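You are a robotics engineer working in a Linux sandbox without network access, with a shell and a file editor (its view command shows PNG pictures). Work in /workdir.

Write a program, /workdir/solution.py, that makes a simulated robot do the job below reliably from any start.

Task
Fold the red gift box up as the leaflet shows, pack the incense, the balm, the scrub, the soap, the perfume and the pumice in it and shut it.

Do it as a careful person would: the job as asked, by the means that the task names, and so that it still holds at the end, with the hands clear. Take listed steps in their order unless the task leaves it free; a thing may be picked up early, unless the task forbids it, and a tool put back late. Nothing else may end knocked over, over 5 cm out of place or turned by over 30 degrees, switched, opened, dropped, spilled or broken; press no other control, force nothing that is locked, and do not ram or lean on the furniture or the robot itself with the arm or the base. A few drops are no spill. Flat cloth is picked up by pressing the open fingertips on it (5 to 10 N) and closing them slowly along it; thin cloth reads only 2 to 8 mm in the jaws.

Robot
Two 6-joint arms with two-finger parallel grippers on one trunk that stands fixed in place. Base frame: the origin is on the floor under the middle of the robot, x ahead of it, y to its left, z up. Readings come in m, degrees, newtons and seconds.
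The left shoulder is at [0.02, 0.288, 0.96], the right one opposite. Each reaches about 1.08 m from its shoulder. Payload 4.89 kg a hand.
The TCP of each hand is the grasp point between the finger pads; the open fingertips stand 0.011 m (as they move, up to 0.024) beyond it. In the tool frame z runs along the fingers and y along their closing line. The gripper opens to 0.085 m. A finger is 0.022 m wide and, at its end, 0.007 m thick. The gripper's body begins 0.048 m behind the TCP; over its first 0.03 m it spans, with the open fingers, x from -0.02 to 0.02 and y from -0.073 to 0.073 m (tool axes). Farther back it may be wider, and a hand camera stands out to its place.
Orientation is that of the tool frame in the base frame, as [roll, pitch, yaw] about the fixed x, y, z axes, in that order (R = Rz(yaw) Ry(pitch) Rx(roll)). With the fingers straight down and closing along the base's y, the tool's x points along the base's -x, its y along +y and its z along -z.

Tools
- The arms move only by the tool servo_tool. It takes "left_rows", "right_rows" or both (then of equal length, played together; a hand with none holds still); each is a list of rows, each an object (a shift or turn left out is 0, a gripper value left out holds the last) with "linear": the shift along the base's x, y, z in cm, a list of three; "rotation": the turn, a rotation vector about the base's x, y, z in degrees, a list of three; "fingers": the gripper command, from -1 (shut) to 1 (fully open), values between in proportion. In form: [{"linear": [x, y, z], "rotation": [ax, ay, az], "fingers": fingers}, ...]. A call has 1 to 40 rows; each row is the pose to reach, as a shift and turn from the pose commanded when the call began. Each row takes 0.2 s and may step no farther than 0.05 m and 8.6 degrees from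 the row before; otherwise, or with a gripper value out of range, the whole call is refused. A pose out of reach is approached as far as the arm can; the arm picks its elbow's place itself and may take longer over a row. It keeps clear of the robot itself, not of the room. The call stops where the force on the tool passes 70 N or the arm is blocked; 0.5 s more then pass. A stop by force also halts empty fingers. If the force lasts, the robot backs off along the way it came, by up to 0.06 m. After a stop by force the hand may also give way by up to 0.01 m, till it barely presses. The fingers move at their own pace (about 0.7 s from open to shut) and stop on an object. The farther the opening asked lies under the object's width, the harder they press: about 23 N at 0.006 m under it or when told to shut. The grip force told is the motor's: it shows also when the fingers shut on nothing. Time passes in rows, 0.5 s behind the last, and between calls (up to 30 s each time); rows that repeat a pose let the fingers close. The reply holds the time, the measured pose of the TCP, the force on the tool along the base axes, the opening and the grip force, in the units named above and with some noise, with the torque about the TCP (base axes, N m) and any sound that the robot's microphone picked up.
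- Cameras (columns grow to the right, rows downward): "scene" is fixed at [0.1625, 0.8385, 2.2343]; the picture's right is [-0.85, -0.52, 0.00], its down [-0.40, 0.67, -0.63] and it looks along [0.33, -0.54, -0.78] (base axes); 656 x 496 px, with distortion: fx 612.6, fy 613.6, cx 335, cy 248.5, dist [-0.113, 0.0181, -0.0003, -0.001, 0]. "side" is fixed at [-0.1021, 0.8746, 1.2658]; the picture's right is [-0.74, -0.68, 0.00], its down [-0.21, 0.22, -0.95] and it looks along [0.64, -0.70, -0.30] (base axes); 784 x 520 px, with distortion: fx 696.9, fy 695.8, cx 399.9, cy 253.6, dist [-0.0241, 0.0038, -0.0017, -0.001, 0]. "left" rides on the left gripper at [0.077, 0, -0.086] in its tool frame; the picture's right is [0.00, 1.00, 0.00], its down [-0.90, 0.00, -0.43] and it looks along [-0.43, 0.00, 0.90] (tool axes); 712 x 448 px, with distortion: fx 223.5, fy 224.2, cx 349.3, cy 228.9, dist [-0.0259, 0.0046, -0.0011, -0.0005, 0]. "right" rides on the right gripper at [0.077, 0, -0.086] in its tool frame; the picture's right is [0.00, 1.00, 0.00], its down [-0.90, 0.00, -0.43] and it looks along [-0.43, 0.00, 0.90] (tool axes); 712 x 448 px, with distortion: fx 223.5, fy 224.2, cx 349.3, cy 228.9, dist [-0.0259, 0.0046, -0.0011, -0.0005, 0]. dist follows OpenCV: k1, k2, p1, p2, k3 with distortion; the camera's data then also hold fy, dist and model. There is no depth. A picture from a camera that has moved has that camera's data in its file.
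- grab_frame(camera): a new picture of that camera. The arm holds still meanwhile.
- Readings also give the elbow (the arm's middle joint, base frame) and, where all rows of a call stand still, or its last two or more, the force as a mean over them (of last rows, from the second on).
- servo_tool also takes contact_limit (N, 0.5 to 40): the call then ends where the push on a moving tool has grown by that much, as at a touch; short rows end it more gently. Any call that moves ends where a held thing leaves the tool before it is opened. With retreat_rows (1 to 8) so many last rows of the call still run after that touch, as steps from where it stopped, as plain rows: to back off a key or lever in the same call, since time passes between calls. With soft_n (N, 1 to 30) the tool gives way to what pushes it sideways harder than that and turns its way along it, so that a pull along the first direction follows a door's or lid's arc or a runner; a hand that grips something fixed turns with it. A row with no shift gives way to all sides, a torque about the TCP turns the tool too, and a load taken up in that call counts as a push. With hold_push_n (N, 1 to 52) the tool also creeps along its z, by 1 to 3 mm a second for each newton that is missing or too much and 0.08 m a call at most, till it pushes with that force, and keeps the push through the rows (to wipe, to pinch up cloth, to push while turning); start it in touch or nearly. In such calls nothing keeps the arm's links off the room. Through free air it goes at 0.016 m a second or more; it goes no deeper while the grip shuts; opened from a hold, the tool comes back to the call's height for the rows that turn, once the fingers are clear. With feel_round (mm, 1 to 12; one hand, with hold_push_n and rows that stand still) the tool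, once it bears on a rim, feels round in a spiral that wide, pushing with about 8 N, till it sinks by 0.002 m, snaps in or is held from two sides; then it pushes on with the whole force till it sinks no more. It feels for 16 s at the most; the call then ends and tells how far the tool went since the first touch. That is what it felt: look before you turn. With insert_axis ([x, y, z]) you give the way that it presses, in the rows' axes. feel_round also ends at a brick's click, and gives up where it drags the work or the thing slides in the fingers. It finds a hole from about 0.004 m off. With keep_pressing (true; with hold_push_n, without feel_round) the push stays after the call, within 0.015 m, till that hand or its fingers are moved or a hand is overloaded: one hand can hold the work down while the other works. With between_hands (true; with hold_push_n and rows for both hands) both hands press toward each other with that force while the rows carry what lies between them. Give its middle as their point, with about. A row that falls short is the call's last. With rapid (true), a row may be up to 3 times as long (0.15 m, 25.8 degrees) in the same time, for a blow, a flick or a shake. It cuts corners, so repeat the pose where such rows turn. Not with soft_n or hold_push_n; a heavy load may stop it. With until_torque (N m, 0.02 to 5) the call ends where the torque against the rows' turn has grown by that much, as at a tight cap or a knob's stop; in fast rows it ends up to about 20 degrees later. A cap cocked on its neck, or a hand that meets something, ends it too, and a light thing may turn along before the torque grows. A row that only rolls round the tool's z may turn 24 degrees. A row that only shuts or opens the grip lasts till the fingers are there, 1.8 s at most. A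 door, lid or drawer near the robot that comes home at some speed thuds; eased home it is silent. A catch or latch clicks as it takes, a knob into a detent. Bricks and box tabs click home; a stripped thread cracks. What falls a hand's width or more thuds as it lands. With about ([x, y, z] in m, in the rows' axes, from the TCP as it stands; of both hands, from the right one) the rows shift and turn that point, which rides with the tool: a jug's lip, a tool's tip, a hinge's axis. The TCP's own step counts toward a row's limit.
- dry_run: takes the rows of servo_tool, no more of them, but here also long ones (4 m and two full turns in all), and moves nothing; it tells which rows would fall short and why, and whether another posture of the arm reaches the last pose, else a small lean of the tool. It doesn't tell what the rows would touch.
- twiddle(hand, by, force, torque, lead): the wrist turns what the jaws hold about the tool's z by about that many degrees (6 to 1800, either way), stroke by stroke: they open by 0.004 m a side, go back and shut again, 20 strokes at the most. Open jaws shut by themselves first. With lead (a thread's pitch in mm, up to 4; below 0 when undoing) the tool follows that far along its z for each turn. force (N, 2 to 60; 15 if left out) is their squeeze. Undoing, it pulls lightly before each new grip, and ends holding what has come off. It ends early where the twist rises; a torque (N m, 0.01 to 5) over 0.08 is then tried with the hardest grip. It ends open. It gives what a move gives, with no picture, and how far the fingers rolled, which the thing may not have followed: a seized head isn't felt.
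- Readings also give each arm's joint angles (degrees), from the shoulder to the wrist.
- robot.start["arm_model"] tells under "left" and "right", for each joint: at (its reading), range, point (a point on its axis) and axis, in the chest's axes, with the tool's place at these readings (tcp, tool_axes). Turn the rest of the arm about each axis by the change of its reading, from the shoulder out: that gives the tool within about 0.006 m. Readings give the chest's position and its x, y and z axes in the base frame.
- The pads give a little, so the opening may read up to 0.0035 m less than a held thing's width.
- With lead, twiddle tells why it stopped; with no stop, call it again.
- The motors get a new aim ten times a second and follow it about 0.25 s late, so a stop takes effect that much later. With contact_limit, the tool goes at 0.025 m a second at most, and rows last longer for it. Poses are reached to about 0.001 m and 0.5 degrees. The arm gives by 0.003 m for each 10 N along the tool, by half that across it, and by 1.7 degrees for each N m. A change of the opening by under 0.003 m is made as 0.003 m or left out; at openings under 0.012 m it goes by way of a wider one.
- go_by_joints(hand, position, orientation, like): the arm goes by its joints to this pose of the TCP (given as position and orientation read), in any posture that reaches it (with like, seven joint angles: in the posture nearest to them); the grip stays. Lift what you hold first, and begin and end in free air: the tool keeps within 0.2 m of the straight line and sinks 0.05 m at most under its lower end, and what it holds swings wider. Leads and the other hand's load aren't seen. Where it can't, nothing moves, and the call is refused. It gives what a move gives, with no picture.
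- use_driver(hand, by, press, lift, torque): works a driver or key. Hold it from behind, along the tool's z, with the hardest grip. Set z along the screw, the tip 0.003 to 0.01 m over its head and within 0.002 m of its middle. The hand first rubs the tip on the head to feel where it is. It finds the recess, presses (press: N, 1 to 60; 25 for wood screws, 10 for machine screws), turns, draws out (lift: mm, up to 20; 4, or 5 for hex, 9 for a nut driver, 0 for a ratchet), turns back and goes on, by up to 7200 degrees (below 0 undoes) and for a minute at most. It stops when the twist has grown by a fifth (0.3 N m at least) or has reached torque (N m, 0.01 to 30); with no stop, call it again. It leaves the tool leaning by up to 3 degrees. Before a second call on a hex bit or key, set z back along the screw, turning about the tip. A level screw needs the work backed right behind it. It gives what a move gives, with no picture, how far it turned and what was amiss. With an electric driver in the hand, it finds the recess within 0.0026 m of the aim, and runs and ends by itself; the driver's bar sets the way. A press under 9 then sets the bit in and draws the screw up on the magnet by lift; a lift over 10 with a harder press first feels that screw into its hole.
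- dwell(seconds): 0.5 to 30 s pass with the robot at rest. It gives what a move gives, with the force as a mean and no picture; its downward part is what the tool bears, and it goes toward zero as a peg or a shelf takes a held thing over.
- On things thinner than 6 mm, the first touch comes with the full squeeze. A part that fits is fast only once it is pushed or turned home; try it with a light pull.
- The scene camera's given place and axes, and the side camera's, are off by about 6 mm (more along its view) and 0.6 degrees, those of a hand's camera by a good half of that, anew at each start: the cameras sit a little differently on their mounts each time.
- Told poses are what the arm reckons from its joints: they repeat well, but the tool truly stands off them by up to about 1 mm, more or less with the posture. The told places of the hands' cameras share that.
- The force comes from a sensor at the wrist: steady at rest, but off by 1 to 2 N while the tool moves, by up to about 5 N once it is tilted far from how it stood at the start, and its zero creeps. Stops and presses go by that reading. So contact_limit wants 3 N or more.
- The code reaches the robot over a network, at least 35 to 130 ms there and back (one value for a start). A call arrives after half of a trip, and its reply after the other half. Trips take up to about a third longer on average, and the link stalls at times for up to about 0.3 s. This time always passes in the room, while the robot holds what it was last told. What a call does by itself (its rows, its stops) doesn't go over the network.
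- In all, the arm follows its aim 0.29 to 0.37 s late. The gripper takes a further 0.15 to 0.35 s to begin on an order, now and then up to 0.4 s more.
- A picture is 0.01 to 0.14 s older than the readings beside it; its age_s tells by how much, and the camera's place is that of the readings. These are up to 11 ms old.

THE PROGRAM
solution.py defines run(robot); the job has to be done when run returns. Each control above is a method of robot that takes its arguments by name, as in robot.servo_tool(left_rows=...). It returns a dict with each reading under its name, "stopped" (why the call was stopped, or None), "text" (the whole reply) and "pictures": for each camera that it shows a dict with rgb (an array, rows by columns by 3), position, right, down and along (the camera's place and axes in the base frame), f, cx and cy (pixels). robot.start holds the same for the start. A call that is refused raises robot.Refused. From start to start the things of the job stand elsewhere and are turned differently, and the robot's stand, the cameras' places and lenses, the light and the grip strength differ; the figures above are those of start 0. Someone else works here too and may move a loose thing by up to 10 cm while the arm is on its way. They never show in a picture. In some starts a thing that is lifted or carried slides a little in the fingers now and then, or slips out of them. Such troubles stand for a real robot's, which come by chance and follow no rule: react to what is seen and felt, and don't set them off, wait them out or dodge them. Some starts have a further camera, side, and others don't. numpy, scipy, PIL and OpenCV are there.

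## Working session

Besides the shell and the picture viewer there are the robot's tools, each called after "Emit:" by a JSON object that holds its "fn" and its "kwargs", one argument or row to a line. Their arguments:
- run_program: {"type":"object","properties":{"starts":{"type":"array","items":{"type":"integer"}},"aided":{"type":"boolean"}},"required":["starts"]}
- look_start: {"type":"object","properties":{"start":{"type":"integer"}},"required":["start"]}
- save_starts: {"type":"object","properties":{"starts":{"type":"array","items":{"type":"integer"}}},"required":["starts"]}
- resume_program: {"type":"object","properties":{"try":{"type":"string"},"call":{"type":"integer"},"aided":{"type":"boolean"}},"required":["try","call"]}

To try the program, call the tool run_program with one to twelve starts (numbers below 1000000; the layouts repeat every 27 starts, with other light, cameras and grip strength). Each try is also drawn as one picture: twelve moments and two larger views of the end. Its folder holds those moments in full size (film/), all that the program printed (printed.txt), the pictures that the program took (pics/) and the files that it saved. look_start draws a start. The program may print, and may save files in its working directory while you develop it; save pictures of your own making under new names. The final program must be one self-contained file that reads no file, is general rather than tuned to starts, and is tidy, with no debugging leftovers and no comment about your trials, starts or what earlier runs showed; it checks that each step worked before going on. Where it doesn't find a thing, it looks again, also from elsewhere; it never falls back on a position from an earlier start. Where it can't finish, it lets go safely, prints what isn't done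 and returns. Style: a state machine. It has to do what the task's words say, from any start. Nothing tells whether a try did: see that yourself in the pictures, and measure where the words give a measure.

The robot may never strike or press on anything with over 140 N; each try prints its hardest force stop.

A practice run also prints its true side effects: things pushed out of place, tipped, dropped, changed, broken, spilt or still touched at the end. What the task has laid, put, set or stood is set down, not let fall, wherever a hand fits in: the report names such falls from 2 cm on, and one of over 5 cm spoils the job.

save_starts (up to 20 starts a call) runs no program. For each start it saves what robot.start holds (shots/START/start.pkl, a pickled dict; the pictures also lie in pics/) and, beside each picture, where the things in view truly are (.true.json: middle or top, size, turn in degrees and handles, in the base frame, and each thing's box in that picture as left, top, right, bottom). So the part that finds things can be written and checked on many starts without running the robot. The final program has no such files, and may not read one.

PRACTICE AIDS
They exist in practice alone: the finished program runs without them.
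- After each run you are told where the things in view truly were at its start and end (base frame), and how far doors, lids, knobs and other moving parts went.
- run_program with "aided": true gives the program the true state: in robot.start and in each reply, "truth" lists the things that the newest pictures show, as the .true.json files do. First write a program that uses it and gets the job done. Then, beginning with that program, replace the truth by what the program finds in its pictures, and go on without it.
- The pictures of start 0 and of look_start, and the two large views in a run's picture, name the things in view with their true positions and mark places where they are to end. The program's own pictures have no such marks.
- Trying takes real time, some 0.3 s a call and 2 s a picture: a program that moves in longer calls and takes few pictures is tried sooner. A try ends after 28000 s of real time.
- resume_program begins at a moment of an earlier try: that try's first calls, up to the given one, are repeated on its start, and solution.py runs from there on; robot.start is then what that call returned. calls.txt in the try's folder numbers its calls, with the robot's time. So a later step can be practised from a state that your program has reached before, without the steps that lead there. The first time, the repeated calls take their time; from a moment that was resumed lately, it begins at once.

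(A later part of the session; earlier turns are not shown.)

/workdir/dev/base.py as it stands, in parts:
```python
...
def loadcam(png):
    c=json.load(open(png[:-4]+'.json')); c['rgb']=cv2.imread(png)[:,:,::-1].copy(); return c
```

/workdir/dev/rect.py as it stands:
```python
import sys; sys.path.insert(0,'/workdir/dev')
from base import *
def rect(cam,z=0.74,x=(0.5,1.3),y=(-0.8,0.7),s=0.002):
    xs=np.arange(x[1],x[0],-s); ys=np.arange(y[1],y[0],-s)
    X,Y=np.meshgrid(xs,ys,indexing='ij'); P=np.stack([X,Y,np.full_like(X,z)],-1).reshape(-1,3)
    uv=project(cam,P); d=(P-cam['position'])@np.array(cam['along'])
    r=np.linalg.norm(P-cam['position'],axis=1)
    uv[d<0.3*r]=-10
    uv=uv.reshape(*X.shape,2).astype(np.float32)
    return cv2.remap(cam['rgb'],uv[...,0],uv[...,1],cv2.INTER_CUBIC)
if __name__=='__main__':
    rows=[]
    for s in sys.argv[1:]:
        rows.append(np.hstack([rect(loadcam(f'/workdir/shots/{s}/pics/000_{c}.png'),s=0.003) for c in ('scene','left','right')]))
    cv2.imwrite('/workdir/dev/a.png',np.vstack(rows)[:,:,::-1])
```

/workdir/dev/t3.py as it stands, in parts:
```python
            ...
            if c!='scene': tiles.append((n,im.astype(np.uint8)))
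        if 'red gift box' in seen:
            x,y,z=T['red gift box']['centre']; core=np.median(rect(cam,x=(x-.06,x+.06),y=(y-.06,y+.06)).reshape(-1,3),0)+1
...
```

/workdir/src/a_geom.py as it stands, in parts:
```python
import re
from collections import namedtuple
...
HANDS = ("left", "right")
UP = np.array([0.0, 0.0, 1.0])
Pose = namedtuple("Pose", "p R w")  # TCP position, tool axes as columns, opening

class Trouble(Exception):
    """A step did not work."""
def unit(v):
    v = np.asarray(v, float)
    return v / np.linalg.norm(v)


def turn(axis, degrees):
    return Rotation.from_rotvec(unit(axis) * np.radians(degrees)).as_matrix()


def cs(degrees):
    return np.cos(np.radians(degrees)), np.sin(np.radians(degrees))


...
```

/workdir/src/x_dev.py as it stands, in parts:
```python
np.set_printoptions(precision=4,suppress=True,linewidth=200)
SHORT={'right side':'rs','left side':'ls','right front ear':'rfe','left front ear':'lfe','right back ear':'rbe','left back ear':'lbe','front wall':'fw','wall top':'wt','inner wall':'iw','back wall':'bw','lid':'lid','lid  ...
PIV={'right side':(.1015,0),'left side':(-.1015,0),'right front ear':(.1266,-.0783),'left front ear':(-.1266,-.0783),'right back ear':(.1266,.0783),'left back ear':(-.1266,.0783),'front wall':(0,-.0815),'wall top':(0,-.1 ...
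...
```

View /workdir/dev/a.png

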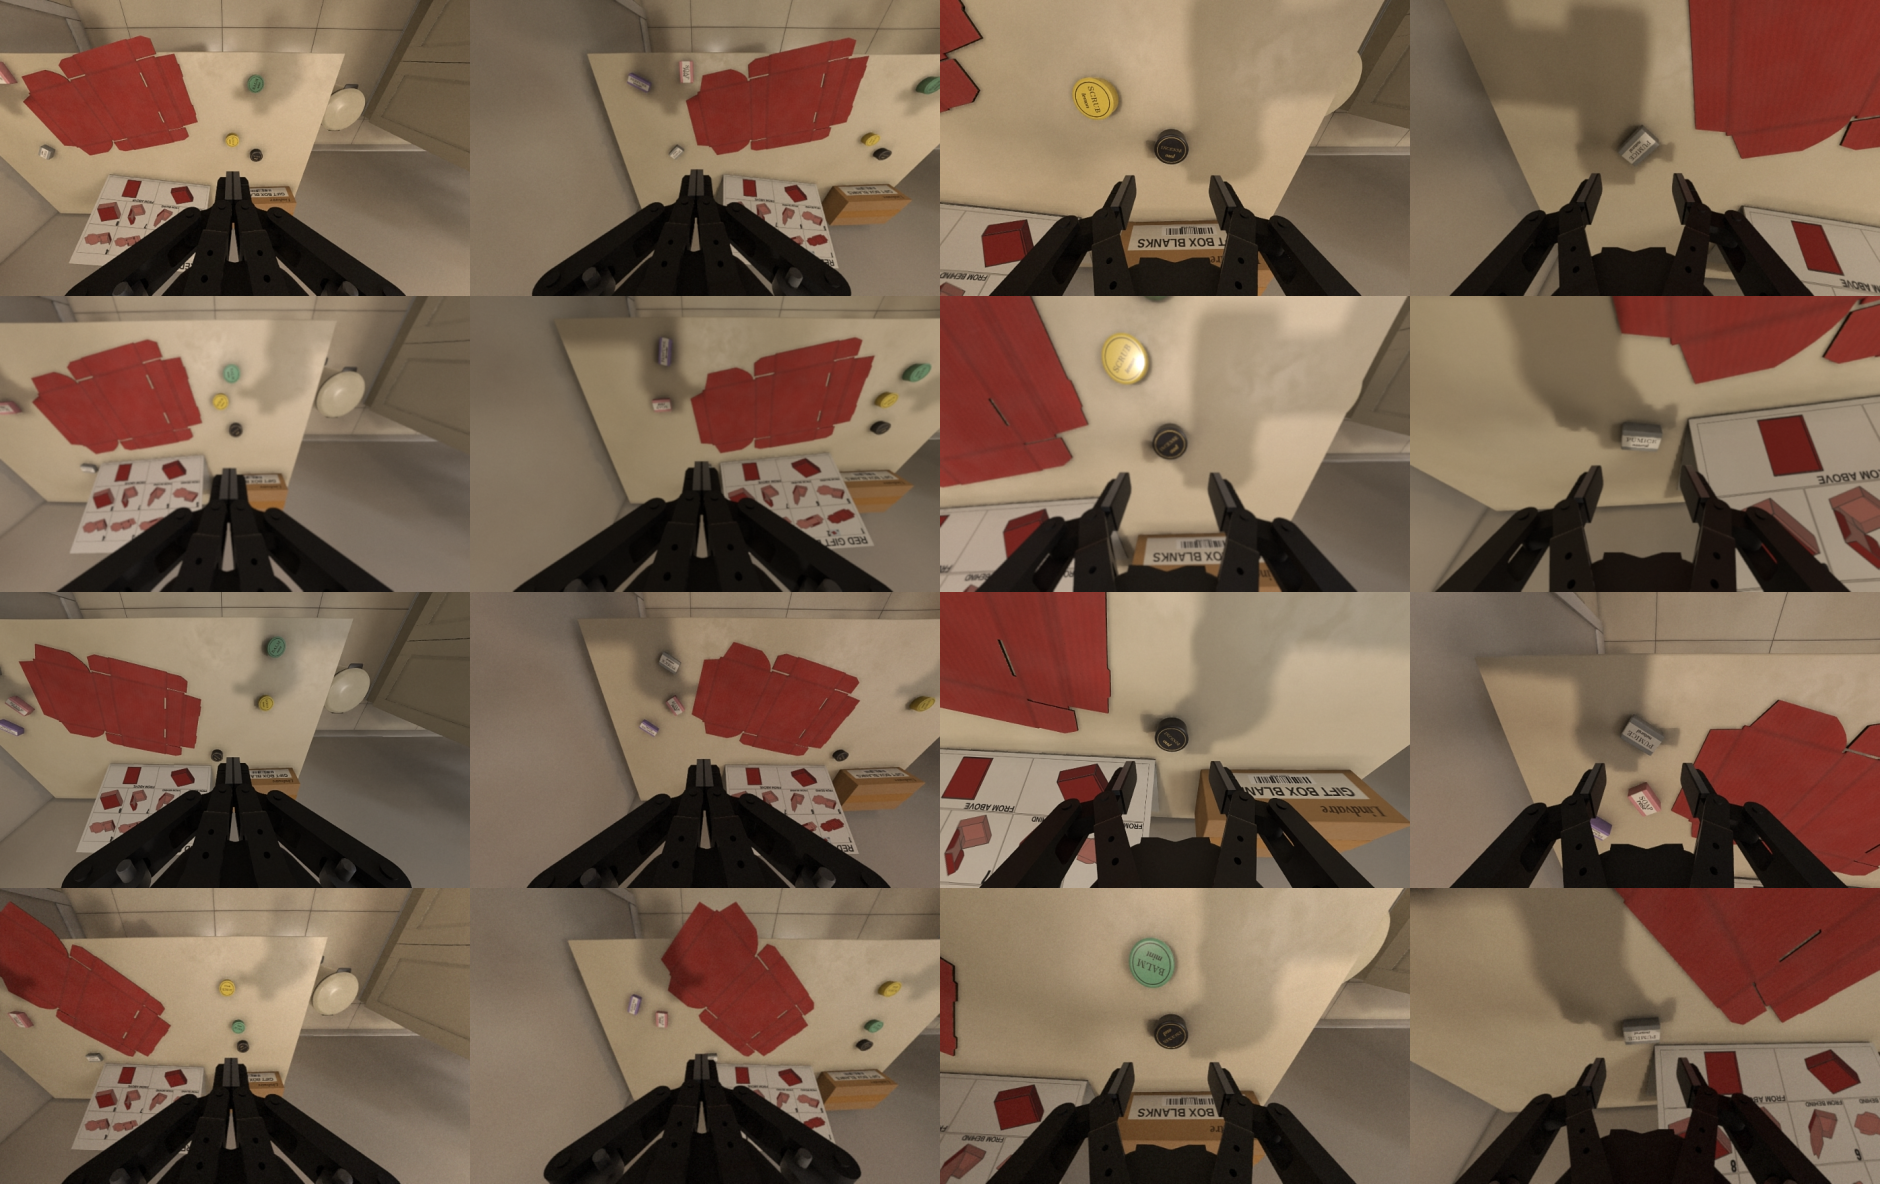

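```bash
cd /workdir; python3 - <<'E'
import cv2,glob,numpy as np
rows=[]
for k in (9,12,14,17,19,21):
    ims=[]
    for s in (0,1,4,7,8,9,14,16,19,20,24,26):
        f=glob.glob(f'/workdir/runs/033_start{s}/pics/{k:03d}_*.png')
        f=sorted(glob.glob(f'/workdir/runs/033_start{s}/pics/*.png'))[-6:][(9,12,14,17,19,21).index(k)]
        im=cv2.imread(f)[175:265,305:395]
        ims.append(cv2.resize(im,None,fx=1.75,fy=1.75,interpolation=cv2.INTER_CUBIC))
    rows.append(np.hstack(ims))
cv2.imwrite('/workdir/dev/a.png',np.vstack(rows))
E
```

```text
(no output)
```

View /workdir/dev/a.png

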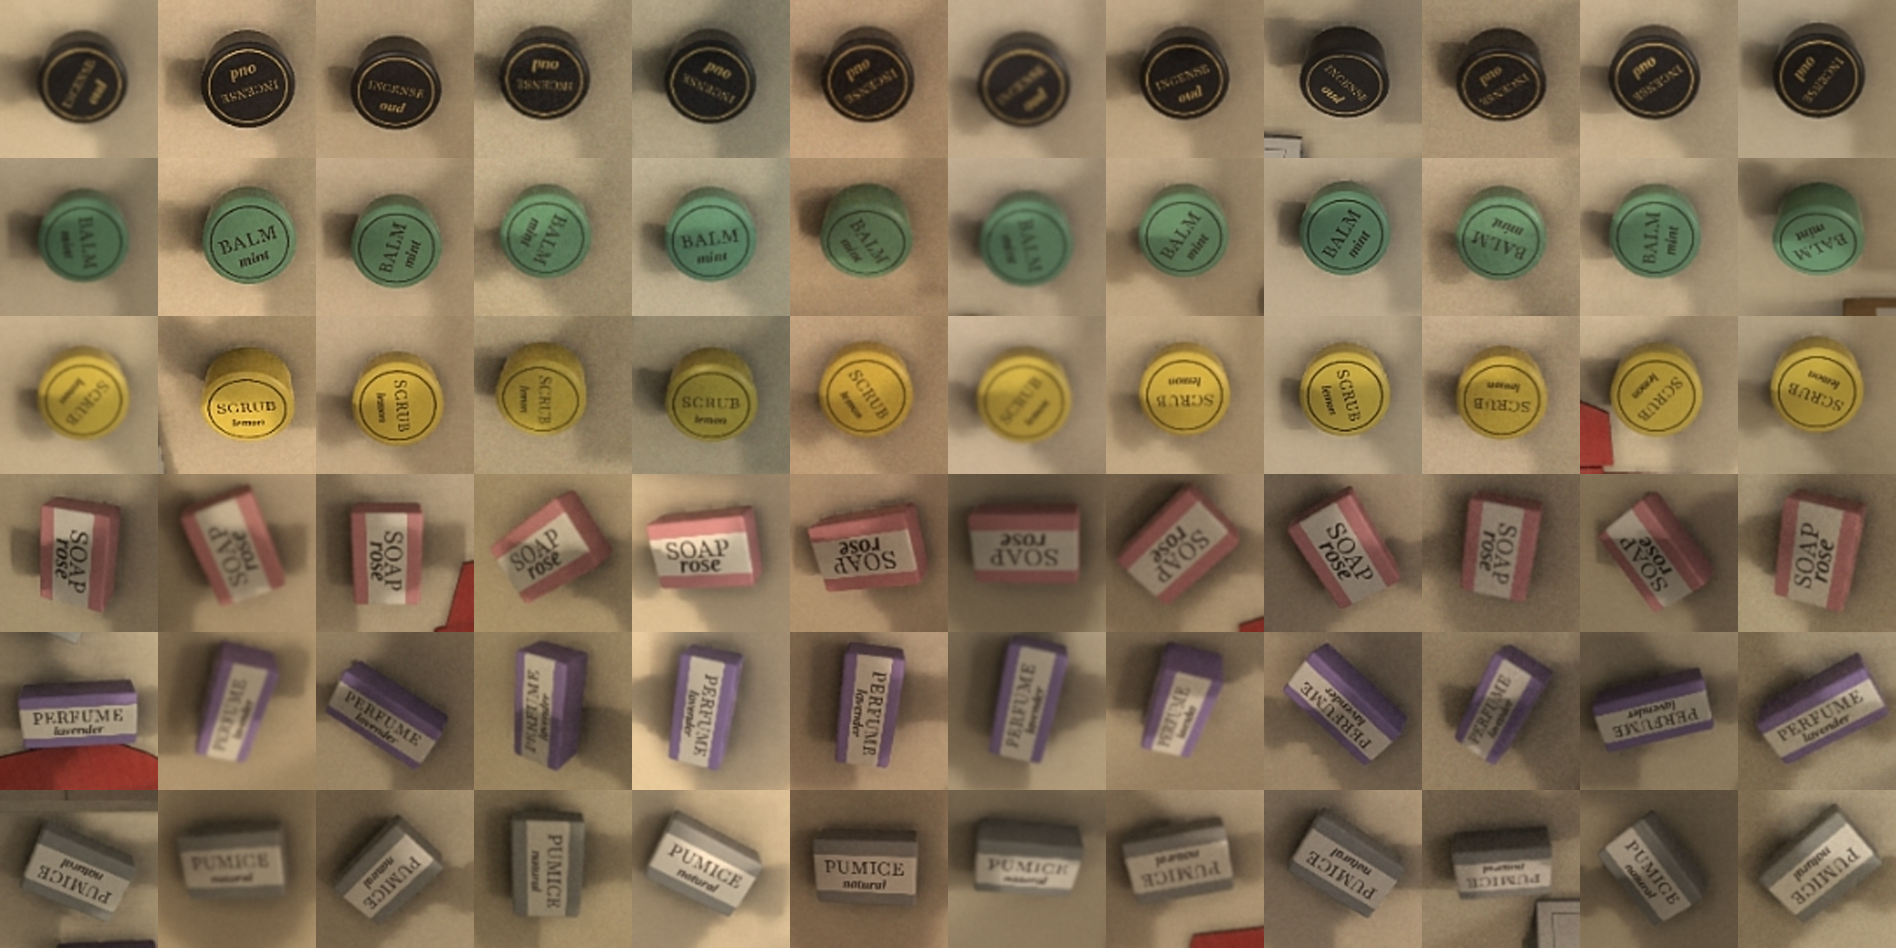

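```bash
cd /workdir && python3 - <<'E'
import cv2,glob,numpy as np
rows=[]
def feat(f):
    im=cv2.imread(f)[:,:,::-1].astype(np.float32); L=np.log(cv2.GaussianBlur(im,(0,0),1.0)+2)
    a=L[...,0]-L[...,1]; b=L[...,2]-L[...,1]
    w=(slice(100,260),slice(250,450))
    a=a-np.median(a[w]); b=b-np.median(b[w])
    return a,b
for s in ((0,1,4,7),(8,9,14,16),(19,20,24,26)):
  for which in (-1,'o'):
    ims=[]
    for k in s:
        F=sorted(glob.glob(f'/workdir/runs/033_start{k}/pics/*.png'))
        f=F[-1] if which==-1 else f'/workdir/runs/033_start{k}/pics/006_right.png'
        a,b=feat(f)
        v=np.dstack([128+b*600,np.full_like(a,128),128+a*600]).clip(0,255).astype(np.uint8)
        ims.append(v[(slice(130,290) if which==-1 else slice(50,290)),130:590])
    rows.append(np.hstack(ims))
cv2.imwrite('/workdir/dev/a.png',np.vstack(rows))
E
```

```text
(no output)
```

View /workdir/dev/a.png

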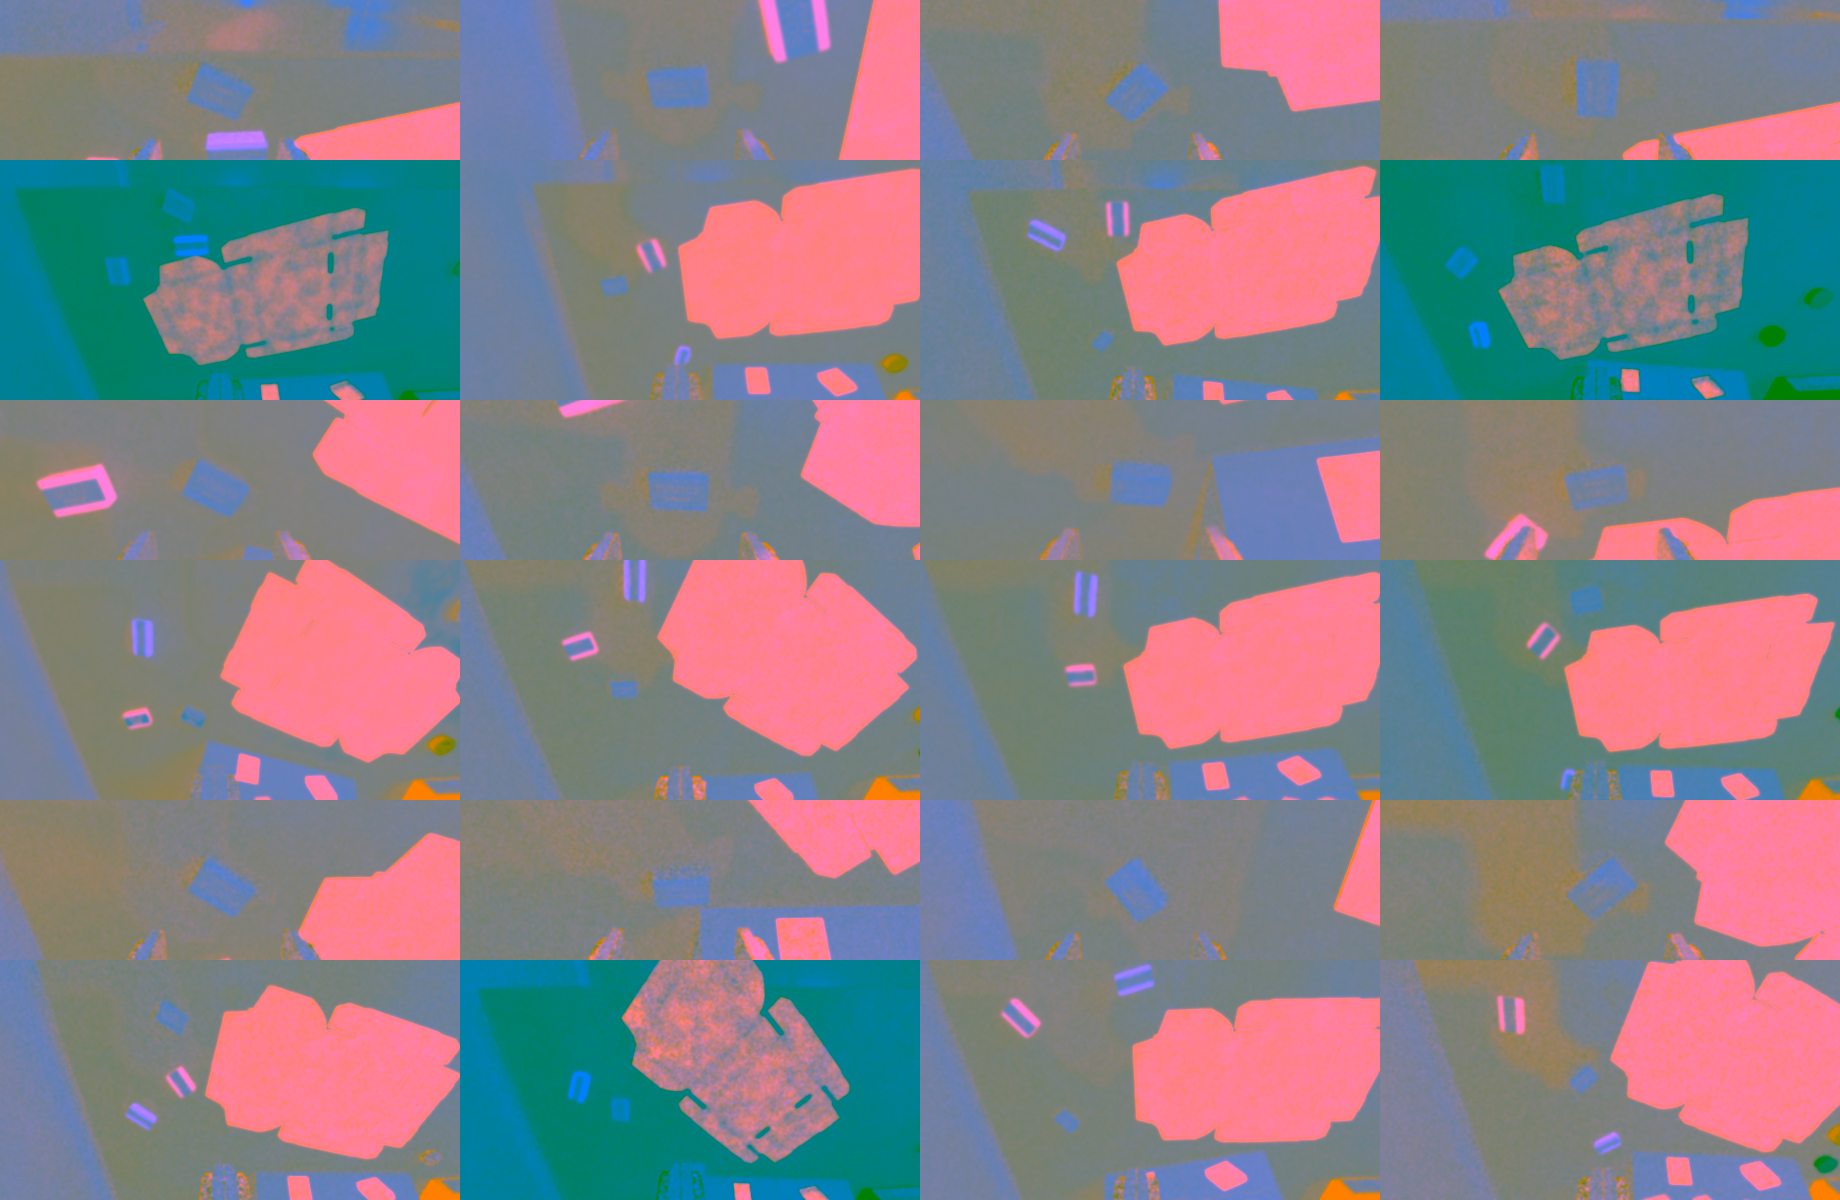

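```bash
cd /workdir && cat > dev/t4.py <<'E'
import sys; sys.path.insert(0,'/workdir/dev')
from rect import *
import matplotlib
E
python3 dev/t4.py 2>&1 | tail -1
cat > dev/t4.py <<'E'
import sys; sys.path.insert(0,'/workdir/dev')
from rect import *
S=(0,1,4,7,8,9,14,16,19,20,24,26)
rows=[]
for s in S[::2]:
    ims=[rect(loadcam(f'/workdir/runs/033_start{s}/pics/{f}.png'),x=(0.45,1.2),y=(-0.95,0.95),s=0.004) for f in ('005_left','006_right','007_scene')]
    rows.append(np.hstack(ims))
cv2.imwrite('dev/a.png',np.vstack(rows)[:,:,::-1])
E
python3 dev/t4.py
```

```text
ModuleNotFoundError: No module named 'matplotlib'
```

View /workdir/dev/a.png

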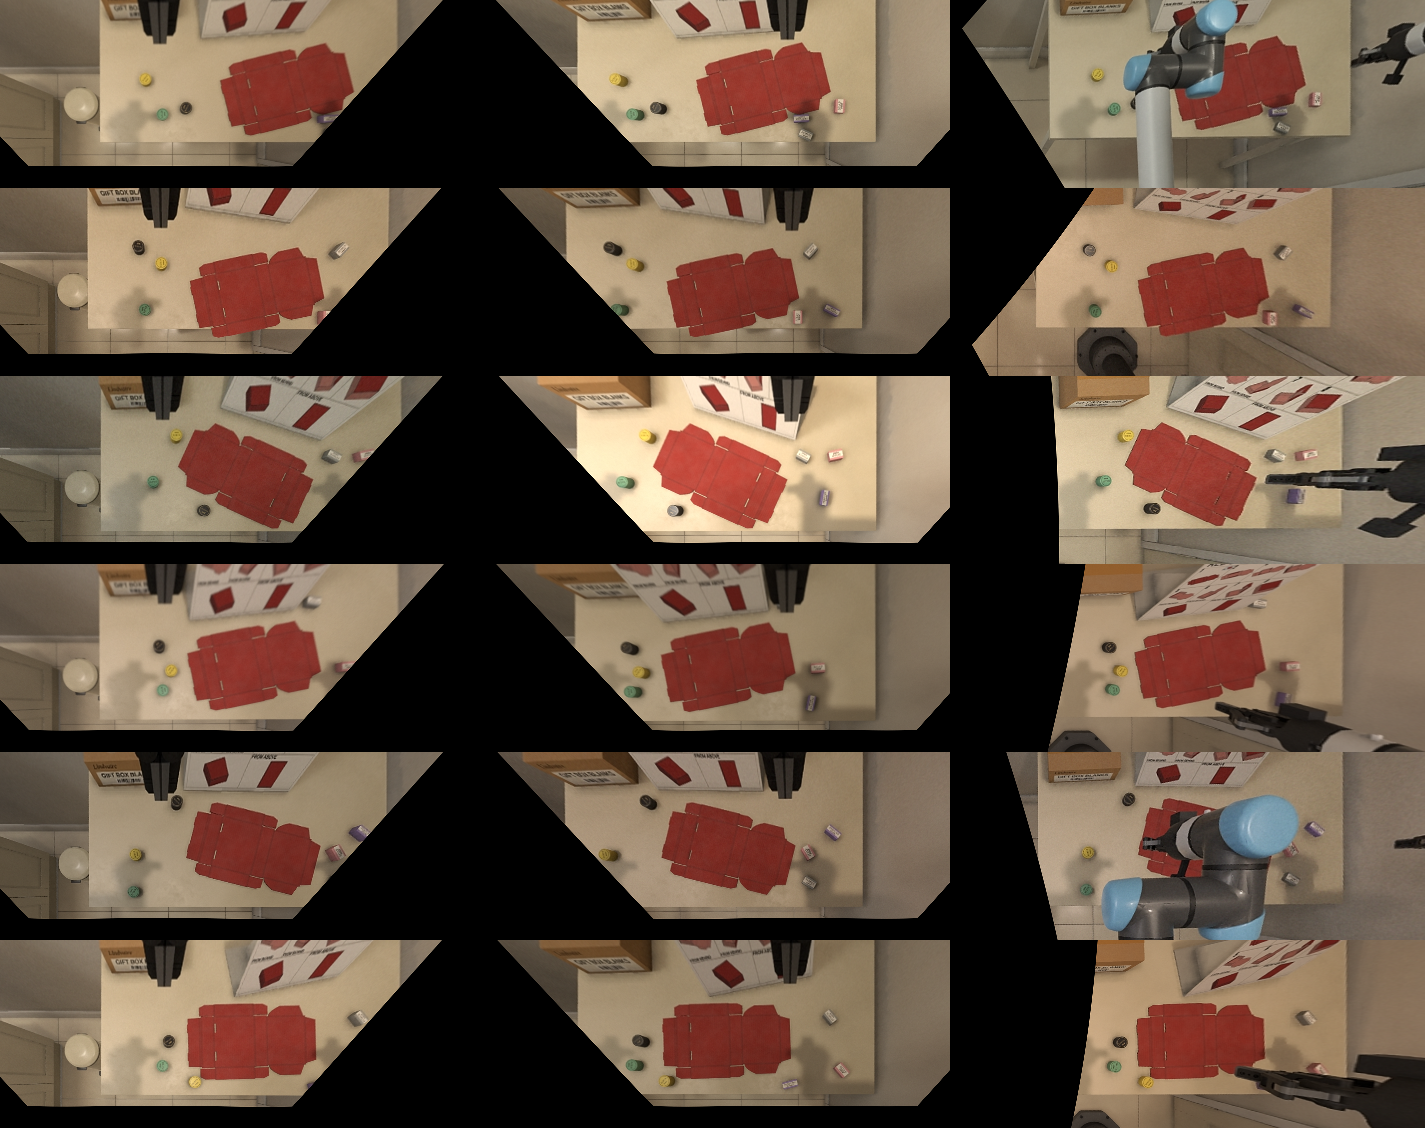

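```bash
cd /workdir && git init -q 2>/dev/null; mv src/c_fold.py old/c_fold_v1.py; cat > src/c_model.py <<'E'


# The blank, in metres. u runs from the floor panel's middle toward the robot, v toward the lid.
CARD = 0.003
FLOOR_U, FLOOR_V, EAR_V, LID_V, FLAP_V, WING_U = 0.1015, 0.0815, 0.0783, 0.1305, 0.2835, 0.097
WALL, WALL_TOP, INNER_WALL, WING, FLAP = 0.049, 0.007, 0.046, 0.0395, 0.0405
Panel = namedtuple("Panel", "parent hinge out outline")


def blank_panels():
    """Each panel's parent, a point on its crease, the way it lies from there, and its convex outline."""
    def panel(parent, hinge, out, *outline):
        return Panel(parent, np.r_[hinge, CARD / 2], np.r_[out, 0.0], np.array(outline))

    def strip(parent, start, end, half, end_half=None):
        far = end_half or half
        return panel(parent, (0, start), (0, np.sign(end - start)), (-half, start), (half, start), (far, end), (-far, end))

    ridge, rim = -FLOOR_V - WALL - WALL_TOP, FLOOR_U + WALL
    panels = {"floor": strip(None, -FLOOR_V, FLOOR_V, FLOOR_U),
              "front wall": strip("floor", -FLOOR_V, -FLOOR_V - WALL, FLOOR_U),
              "wall top": strip("front wall", -FLOOR_V - WALL, ridge, 0.0985),
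              "inner wall": strip("wall top", ridge, ridge - INNER_WALL, 0.0985),
              "back wall": strip("floor", FLOOR_V, LID_V, FLOOR_U),
              "lid": strip("back wall", LID_V, FLAP_V, WING_U),
              "flap": strip("lid", FLAP_V, FLAP_V + FLAP, 0.092, 0.080)}
    for name, s in (("near", 1), ("far", -1)):
        def mirrored(parent, hinge, out, *outline):
            return panel(parent, *(np.multiply(point, (s, 1)) for point in (hinge, out) + outline))
        panels[name + " side"] = mirrored("floor", (FLOOR_U, 0), (1, 0), (FLOOR_U, -EAR_V), (rim, -EAR_V), (rim, EAR_V), (FLOOR_U, EAR_V))
        for end, t, tip in (("front", -1, 0.1363), ("back", 1, 0.1343)):
            outline = (0.104, EAR_V), (0.1485, EAR_V), (0.1485, tip - 0.01), (0.1385, tip), (0.104, tip)
            panels["%s %s ear" % (name, end)] = mirrored(name + " side", (0, t * EAR_V), (0, t), *[(u, t * v) for u, v in outline])
        outline = (WING_U, 0.1375), (0.125, 0.160), (WING_U + WING, 0.182), (WING_U + WING, 0.261), (WING_U, 0.276)
        panels[name + " wing"] = mirrored("lid", (WING_U, 0), (1, 0), *outline)
        outline = (0.039, 0), (0.0725, 0), (0.0725, 0.003), (0.039, 0.003)
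        panels[name + " tab"] = mirrored("inner wall", (0, 0), (0, -1), *[(u, ridge - INNER_WALL - v) for u, v in outline])
    return panels


def blank_edges(spacing=0.007):
    """Points along the edges of both faces of each panel: the panel's index, the point, its face's and its rim's normal."""
    edges = []
    for index, panel in enumerate(PANELS.values()):
        for a, b in zip(panel.outline, np.roll(panel.outline, 1, axis=0)):
            rim = unit(np.cross(np.r_[b - a, 0], UP))
            rim *= np.sign(rim[:2] @ (a - panel.outline.mean(axis=0)))
            count = int(np.linalg.norm(b - a) / spacing)
            for t in (np.arange(count) + 1) / (count + 1):
                edges += [(index, np.r_[a + t * (b - a), z], face, rim) for z, face in ((0, -UP), (CARD, UP))]
    return [np.array(column) for column in zip(*edges)]


PANELS = blank_panels()
EDGE_PANEL, EDGE_POINT, EDGE_FACE, EDGE_RIM = blank_edges()


class Box:
    """Where the box lies and how far each crease is bent, in degrees."""

    def __init__(self, origin, heading, angles=None):
        self.origin, self.heading = np.array(origin, float), (heading + 180) % 360 - 180
        self.angles = dict.fromkeys(PANELS, 0.0) if angles is None else dict(angles)
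        self.V = np.array([*cs(heading), 0.0])
        self.U = np.cross(self.V, UP) * np.sign(-self.V[1])
        self.axes = np.column_stack([self.U, self.V, UP])

    def at(self, u, v, z=0.0):
        return self.origin + self.axes @ [u, v, z]

    def local(self, point):
        return (point - self.origin) @ self.axes

    def changed(self, changes):
        """A copy with amounts added to "x", "y", "z", "heading" or a panel's angle."""
        angles = {name: angle + changes.get(name, 0) for name, angle in self.angles.items()}
        return Box(self.origin + [changes.get(key, 0) for key in "xyz"], self.heading + changes.get("heading", 0), angles)

    def placements(self):
        """Each panel's turn and shift from the flat blank into the room."""
        placed = {None: (self.axes, self.origin)}
        for name, panel in PANELS.items():
            R, shift = placed[panel.parent]
            if self.angles[name]:
                bend = turn(np.cross(panel.out, UP), self.angles[name])
                R, shift = R @ bend, shift + R @ (panel.hinge - bend @ panel.hinge)
            placed[name] = R, shift
        return [np.array(column) for column in zip(*(placed[name] for name in PANELS))]

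    def edges(self):
        turns, shifts = self.placements()
        return np.einsum("nij,nj->ni", turns[EDGE_PANEL], EDGE_POINT) + shifts[EDGE_PANEL]

    def corners(self):
        """The corners of both faces, panel by panel."""
        return [np.array([(u, v, z) for u, v in panel.outline for z in (0, CARD)]) @ R.T + shift
                for panel, R, shift in zip(PANELS.values(), *self.placements())]
E
cat > src/d_vision.py <<'E'


RED_RATIO = 1.8  # red over green, between the card's and the table's


def sample(image, pixels, outside=0):
    x, y = (np.ascontiguousarray(pixels[..., i], np.float32) for i in (0, 1))
    return cv2.remap(image, x, y, cv2.INTER_LINEAR, borderValue=outside)


class View:
    """A picture and its camera. `mounts` holds how each camera truly sits: a turn and a shift in its own axes."""

    def __init__(self, camera, picture, opening, mounts):
        self.camera, self.mounts = camera, mounts
        self.position = np.array(picture["position"])
        self.axes = np.column_stack([picture[key] for key in ("right", "down", "along")])
        self.focal = np.array([picture["f"], picture.get("fy", picture["f"])])
        self.centre = np.array([picture["cx"], picture["cy"]])
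        self.distortion = picture.get("dist", np.zeros(5))
        self.rgb = cv2.GaussianBlur(picture["rgb"].astype(np.float32), (0, 0), 0.8) + 2
        y, x = (np.indices(self.rgb.shape[:2]).T - self.centre[::-1]).T / self.focal[0]
        fingers = (y > 0.135) & (np.abs(x) < (opening / 2 + 0.013) / 0.12 + 1.9 * (y - 0.135)) if camera in HANDS else y > 9
        self.seen = np.float32(~fingers)
        r, g, b = self.rgb.transpose(2, 0, 1)
        self.redness = r - RED_RATIO * g
        red = (self.redness > 0) & (g < 1.6 * b) & (r > 20)
        bright = g > 0.3 * np.percentile(g, 80)
        self.evidence = np.where(red, 1, -np.float32(bright)) * self.seen

    def eye(self):
        return self.position + self.axes @ self.mounts[self.camera][3:]

    def project(self, points):
        """Pixels of points; those far outside the picture are kept on their side of it."""
        local = (points - self.eye()) @ self.axes @ Rotation.from_rotvec(self.mounts[self.camera][:3]).as_matrix()
        depth = np.maximum(local[..., 2], np.linalg.norm(local[..., :2], axis=-1) * (0.3 if self.camera in HANDS else 0.8))
        x, y = local[..., 0] / depth, local[..., 1] / depth
        k1, k2, p1, p2, k3 = self.distortion
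        r2 = x * x + y * y
        radial = 1 + r2 * (k1 + r2 * (k2 + r2 * k3))
        bent = [x * radial + 2 * p1 * x * y + p2 * (r2 + 2 * x * x), y * radial + 2 * p2 * x * y + p1 * (r2 + 2 * y * y)]
        return np.stack(bent, axis=-1) * self.focal + self.centre

    def silhouette(self, corners):
        mask = np.zeros(self.seen.shape, np.uint8)
        pixels = np.int32(16 * self.project(np.vstack(corners)))
        for panel in np.split(pixels, np.cumsum([len(points) for points in corners])[:-1]):
            cv2.fillConvexPoly(mask, cv2.convexHull(panel), 1, shift=4)
        return mask

    def outline_matches(self, box, reach):
        """The model's edge points on its silhouette, their outward normals, and where red ends along these."""
        turns, points = box.placements()[0][EDGE_PANEL], box.edges()
        face, rim = (np.einsum("nij,nj->ni", turns, normals) for normals in (EDGE_FACE, EDGE_RIM))
        sight = points - self.eye()
        index = np.flatnonzero(np.sum(face * sight, axis=1) * np.sum(rim * sight, axis=1) < 0)
        pixels, along, outward = (self.project((points + 0.001 * by)[index]) for by in (0, np.cross(face, rim), face + rim))
        normals = (along - pixels)[:, ::-1] * (1, -1)
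        normals *= (np.sign(np.sum(normals * (outward - pixels), axis=1)) / np.linalg.norm(normals, axis=1))[:, None]
        ray = lambda offsets: pixels[:, None] + normals[:, None] * np.reshape(offsets, (-1, len(np.atleast_2d(offsets)[0]), 1))
        offsets = np.arange(-reach, reach + 0.1, 0.5)
        profile = sample(self.redness, ray(offsets))
        crossing = (profile[:, :-1] > 0) & (profile[:, 1:] <= 0)
        nearest = np.argmin(np.where(crossing, np.abs(offsets[1:]), 1e3), axis=1)
        inner, outer = (profile[np.arange(len(index)), nearest + k] for k in (0, 1))
        found = offsets[nearest] + 0.5 * inner / np.maximum(inner - outer, 1e-6) * crossing.any(axis=1)
        sides = sample(self.evidence, ray(found[:, None] + [-3, 3, 5]))
        good = crossing.any(axis=1) & (sides * (1, -1, -1) > 0.9).all(axis=1)
        good &= ~sample(self.silhouette(box.corners()), ray([3, 5])).any(axis=1)
        return index[good], normals[good], (pixels + normals * found[:, None])[good]


def overlap(box, views):
    """Red pixels under the model's silhouette, less the plainly not red ones."""
    corners = box.corners()
    return sum(cv2.mean(view.evidence * view.silhouette(corners))[0] for view in views)


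def climb(box, views, strides, halvings):
    """Move the model by ever shorter strides while it covers the red better."""
    best = overlap(box, views)
    for scale in 0.5 ** np.arange(halvings):
        moved = True
        while moved:
            moved = False
            for key, sign in itertools.product(strides, (1, -1)):
                trial = box.changed({key: sign * scale * strides[key]})
                score = overlap(trial, views)
                if score > best:
                    box, best, moved = trial, score, True
    return box


def fit_outline(box, views, spreads, cameras=()):
    """Fit the model's outline to the pictures, and with it the mounts of the cameras named.

    `spreads` tells what may change and by about how much. Returns the box and the number of edge points that agree."""
    mounts, start = views[0].mounts, box
    scale = np.r_[list(spreads.values()), np.tile([0.007] * 3 + [0.004] * 3, len(cameras)), 0.5]

    def apply(x):
        values = x * scale
        mounts.update(zip(cameras, values[len(spreads):-1].reshape(-1, 6)))
        return start.changed(dict(zip(spreads, values))), values[-1]

    def misses(x):
        box, bleed = apply(x)
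        points = box.edges()
        return np.concatenate([np.sum((view.project(points[index]) - found) * normals, axis=1) + bleed
                               for view, (index, normals, found) in zip(views, matches)])

    x = np.zeros(len(scale))
    for reach in (12, 6, 3, 2):
        matches = [view.outline_matches(apply(x)[0], reach) for view in views]
        x = least_squares(lambda x: np.r_[misses(x), 0.5 * x], x, loss="cauchy", f_scale=reach / 4, max_nfev=12).x
    return apply(x)[0], int(np.sum(np.abs(misses(x)) < 1.0))


class Grid:
    """A level patch of the room, seen from above: rows run along x, columns along y."""

    def __init__(self, low, high, cell):
        self.cell = cell
        self.xy = np.stack(np.meshgrid(*(np.arange(a, b, cell) for a, b in zip(low, high)), indexing="ij"), axis=-1)

    def pixels(self, view, z):
        return view.project(np.dstack([self.xy, np.full(self.xy.shape[:2], z)]))


def find_blank(views, table):
    """The flat blank, from the largest red patch on the table."""
    grid = Grid((0.4, -0.8), (1.3, 0.8), 0.005)
    red = sum(sample(view.evidence, grid.pixels(view, table)) for view in views) > 0.5
    count, labels, stats, _ = cv2.connectedComponentsWithStats(np.uint8(red))
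    if count < 2:
        raise Trouble("the blank is not in sight")
    patch = grid.xy[labels == 1 + np.argmax(stats[1:, cv2.CC_STAT_AREA])]
    length = np.linalg.eigh(np.cov(patch.T))[1][:, 1]
    trials = []
    for way in (length, -length):
        box = Box(np.r_[patch.mean(axis=0) - 0.055 * way, table], np.degrees(np.arctan2(way[1], way[0])))
        box = climb(box, views, {"x": 0.02, "y": 0.02, "z": 0.02, "heading": 6}, 3)
        trials.append(fit_outline(box, views, {"x": 0.02, "y": 0.02, "z": 0.02, "heading": 5}))
    box, agreeing = max(trials, key=lambda trial: trial[1])
    if agreeing < 80:
        raise Trouble("the red patch doesn't look like the blank")
    return box
E
sed -i 's/^import re$/import itertools\nimport re/' src/a_geom.py
cat > dev/lib.py <<'E'
import sys,glob,json,time
sys.path.insert(0,'/workdir/dev')
from base import loadcam
for f in sorted(glob.glob('/workdir/src/[a-e]_*.py')): exec(compile(open(f).read(),f,'exec'))
np.set_printoptions(precision=4,suppress=True,linewidth=200)
def newmounts(): return {c:np.zeros(6) for c in ('left','right','scene','side')}
def loadview(f,mounts,opening=0.0): return View(f[:-4].split('_')[-1],loadcam(f),opening,mounts)
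def shot_truth(s):
    T={}
    for f in glob.glob(f'/workdir/shots/{s%27}/pics/*.true.json'):
        d=json.load(open(f))
        for t in (d if isinstance(d,list) else d['things']): T[t['name'].replace('red gift box ','').replace('red gift ','')]=t
    return T
PIV={'right side':(.1015,0),'left side':(-.1015,0),'right front ear':(.1266,-.0783),'left front ear':(-.1266,-.0783),'right back ear':(.1266,.0783),'left back ear':(-.1266,.0783),'front wall':(0,-.0815),'wall top':(0,-.1306),'inner wall':(0,-.1374),'back wall':(0,.0815),'lid':(0,.1305),'lid flap':(0,.2835),'right lid wing':(.097,.2072),'left lid wing':(-.097,.2072)}
def true_box(T):
    b=T['box']; a=np.radians(b['yaw']); c=np.array(b['centre'][:2])
    N=[n for n in PIV if n in T and T[n]['pivot'][2]<0.7445]
    P=np.array([(0,0)]+[PIV[n] for n in N]); Q=np.array([c]+[T[n]['pivot'][:2] for n in N])
    res=lambda x: np.r_[(P@turn(UP,np.degrees(x[2]))[:2,:2].T+x[:2]-Q).ravel(),0.06*(x[2]-a)]
    x=least_squares(res,np.r_[c,a]).x
    return Box([x[0],x[1],0.74],np.degrees(x[2])+90)
def draw(view,box,reach=3,k=2):
    im=cv2.resize(np.uint8(np.clip(view.rgb[:,:,::-1],0,255)),None,fx=k,fy=k,interpolation=cv2.INTER_CUBIC)
    for c in box.corners():
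        cv2.polylines(im,[cv2.convexHull(np.int32(16*((view.project(c)+0.5)*k-0.5)))],True,(255,200,0),1,cv2.LINE_AA,4)
    for p in view.outline_matches(box,reach)[2]: cv2.circle(im,tuple(np.int32(16*((p+0.5)*k-0.5))),24,(0,255,0),-1,cv2.LINE_AA,4)
    return im
S12=(0,1,4,7,8,9,14,16,19,20,24,26)
E
cat > dev/t5.py <<'E'
from lib import *
for s in S12:
    m=newmounts(); F=sorted(glob.glob(f'/workdir/runs/033_start{s}/pics/*.png'))
    V=[loadview(f'/workdir/runs/033_start{s}/pics/{f}.png',m) for f in ('005_left','006_right')]
    t=time.time(); b=find_blank(V,0.76); tb=true_box(shot_truth(s))
    print(s,1000*(b.origin-tb.origin),round(b.heading-tb.heading,2),round(time.time()-t,1))
E
cd dev && python3 t5.py
```

```text
0 [ 4.0485  1.2721 -4.7725] -0.04 0.2
1 [2.8822 2.4219 1.5732] 0.38 0.2
4 [ 7.9697 -2.0593 -5.7484] -0.04 0.2
7 [-1.8672 -2.58   -1.2664] -0.07 0.2
8 [ 0.6777 -4.0683 -0.6947] 0.19 0.2
9 [-4.5264  1.3748  1.0359] 0.6 0.2
14 [-0.2759  1.6206  1.8574] 0.09 0.2
16 [ 1.6554  2.2117 -4.9917] 0.15 0.2
19 [ 0.7277  0.2492 -2.9097] -0.09 0.2
20 [ 2.5036 -1.0945 -9.1512] 0.17 0.2
24 [ 0.4465 -1.7908 -2.7219] -0.23 0.2
26 [-4.0458  5.4721  3.3747] 0.3 0.2
```

```bash
cd /workdir/dev && cat > t6.py <<'E'
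from lib import *
import collections
g=Grid((-0.16,-0.2),(0.16,0.335),0.0004)
acc=np.zeros(g.xy.shape[:2]+(3,)); wsum=np.zeros(g.xy.shape[:2])+1e-9
res=collections.defaultdict(list)
for s in S12:
    m=newmounts(); F=sorted(glob.glob(f'/workdir/runs/033_start{s}/pics/*.png'))
    V=[loadview(f,m,0.085 if int(f.split('/')[-1][:3])<4 else 0.0 if int(f.split('/')[-1][:3])<8 else 0.065) for f in F if ('left' in f or 'right' in f) and '000_' not in f]
    tb=true_box(shot_truth(s))
    b,n=fit_outline(tb,V,{'x':.01,'y':.01,'heading':2},('left','right'))
    print(s,1000*(b.origin-tb.origin),round(b.heading-tb.heading,2),n,np.degrees(m['left'][:3]).round(2),(1000*m['left'][3:]).round(1))
    for v in V:
        P=b.origin+np.dstack([g.xy,np.full(g.xy.shape[:2],0.003)])@b.axes.T
        px=v.project(P); d=P-v.eye(); dist=np.linalg.norm(d,axis=-1)
        w=sample(v.seen,px)*np.clip(-d[...,2]/dist-0.55,0,1)**2/dist**4
        im=sample(v.rgb,px); im=im/np.median(v.rgb[...,0][v.evidence>0.5]) if (v.evidence>0.5).any() else im*0
        acc+=im*w[...,None]; wsum+=w
        idx,nr,fd=v.outline_matches(b,3)
        if len(idx)==0: continue
        pts=b.edges()[idx]; rim=EDGE_RIM[idx]@b.axes.T
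        sc=np.sum((v.project(pts+0.001*rim)-v.project(pts))*nr,axis=1)
        e=np.sum((fd-v.project(pts))*nr,axis=1)
        for i,a,c in zip(idx,e,sc):
            if c>0.55: res[(list(PANELS)[EDGE_PANEL[i]].replace('near ','').replace('far ',''),round(abs(EDGE_RIM[i][0]),2),round(EDGE_RIM[i][1],2)+0)].append(a/c)
for k,v in sorted(res.items()): print(k,len(v),np.percentile(v,[25,50,75]).round(2))
im=np.uint8(np.clip(acc/wsum[...,None]*170,0,255))[:,:,::-1].copy()
for p in PANELS.values():
    cv2.polylines(im,[np.int32(16*((p.outline-(-0.16,-0.2))/0.0004)[:,::-1])],True,(255,255,0),1,cv2.LINE_AA,4)
cv2.imwrite('a.png',im)
E
python3 t6.py
```

```text
0 [ 3.3857 -6.8315  0.    ] -0.23 780 [-0.09 -0.13  0.09] [-9.5  1.3 -1. ]
1 [6.0131 3.8127 0.    ] -0.08 840 [ 0.15 -0.1   0.5 ] [-1.2  3.9  7.4]
4 [ 4.9446 -1.4627  0.    ] -0.22 813 [ 0.43 -0.03 -0.02] [-2.7  1.7  0.5]
7 [ 4.2255 -6.6345  0.    ] -0.11 739 [-0.03  0.02 -0.18] [-1.9  4.1  0.4]
8 [3.8876 7.2818 0.    ] 0.15 798 [-0.24  0.27 -0.17] [ 5.9 -0.6  1.9]
9 [-2.1352 -0.9918  0.    ] 0.1 826 [-0.45 -0.16 -0.13] [ 0.3 -5.2  1.3]
14 [ -0.621  -10.2131   0.    ] -0.17 835 [-0.08 -0.42 -0.02] [-8.  -2.7  3.7]
16 [ 0.6548 -0.7211  0.    ] -0.16 794 [ 0.06 -0.31  0.16] [ 0.   2.9 -2.8]
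19 [ 3.0471 -1.4265  0.    ] -0.13 851 [-0.07  0.14  0.04] [-3.3  3.4 -1.9]
20 [-0.0334 -2.4804  0.    ] 0.15 654 [-0.82 -0.04 -0.22] [-4.1 -6.  -1.9]
24 [3.889  0.1735 0.    ] -0.11 845 [ 0.07  0.12 -0.17] [0.  3.8 1.1]
26 [ 0.6275 -0.657   0.    ] 0.08 872 [0.02 0.09 0.02] [-2.4  1.7  1.6]
('back ear', np.float64(0.0), np.float64(1.0)) 144 [-1.43 -1.1  -0.81]
('back ear', np.float64(0.71), np.float64(0.71)) 63 [-3.62 -3.08 -2.57]
('back ear', np.float64(1.0), np.float64(0.0)) 360 [-1.8  -1.39 -1.04]
('flap', np.float64(0.0), np.float64(1.0)) 406 [-1.1  -0.69 -0.46]
('flap', np.float64(0.96), np.float64(0.28)) 268 [-1.25 -0.87 -0.36]
('front ear', np.float64(0.0), np.float64(-1.0)) 224 [-0.79 -0.39  0.05]
('front ear', np.float64(0.71), np.float64(-0.71)) 85 [-3.14 -2.34 -1.75]
('front ear', np.float64(1.0), np.float64(0.0)) 392 [-1.64 -1.12 -0.71]
('inner wall', np.float64(0.0), np.float64(-1.0)) 561 [-1.25 -0.81 -0.48]
('inner wall', np.float64(1.0), np.float64(0.0)) 294 [-2.93 -2.12 -1.51]
('lid', np.float64(0.0), np.float64(1.0)) 1 [-0.87 -0.87 -0.87]
('lid', np.float64(1.0), np.float64(0.0)) 30 [0.35 0.54 0.87]
('side', np.float64(1.0), np.float64(0.0)) 1395 [-1.64 -1.25 -0.87]
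('tab', np.float64(0.0), np.float64(-1.0)) 217 [-1.42 -0.93 -0.68]
('wall top', np.float64(1.0), np.float64(0.0)) 11 [-0.22  0.2   0.57]
('wing', np.float64(0.36), np.float64(0.93)) 245 [-0.58 -0.36  0.02]
('wing', np.float64(0.63), np.float64(-0.78)) 109 [1.3  2.1  2.65]
('wing', np.float64(0.89), np.float64(-0.46)) 136 [-0.35  0.12  0.61]
('wing', np.float64(1.0), np.float64(0.0)) 627 [-0.38 -0.03  0.52]
```

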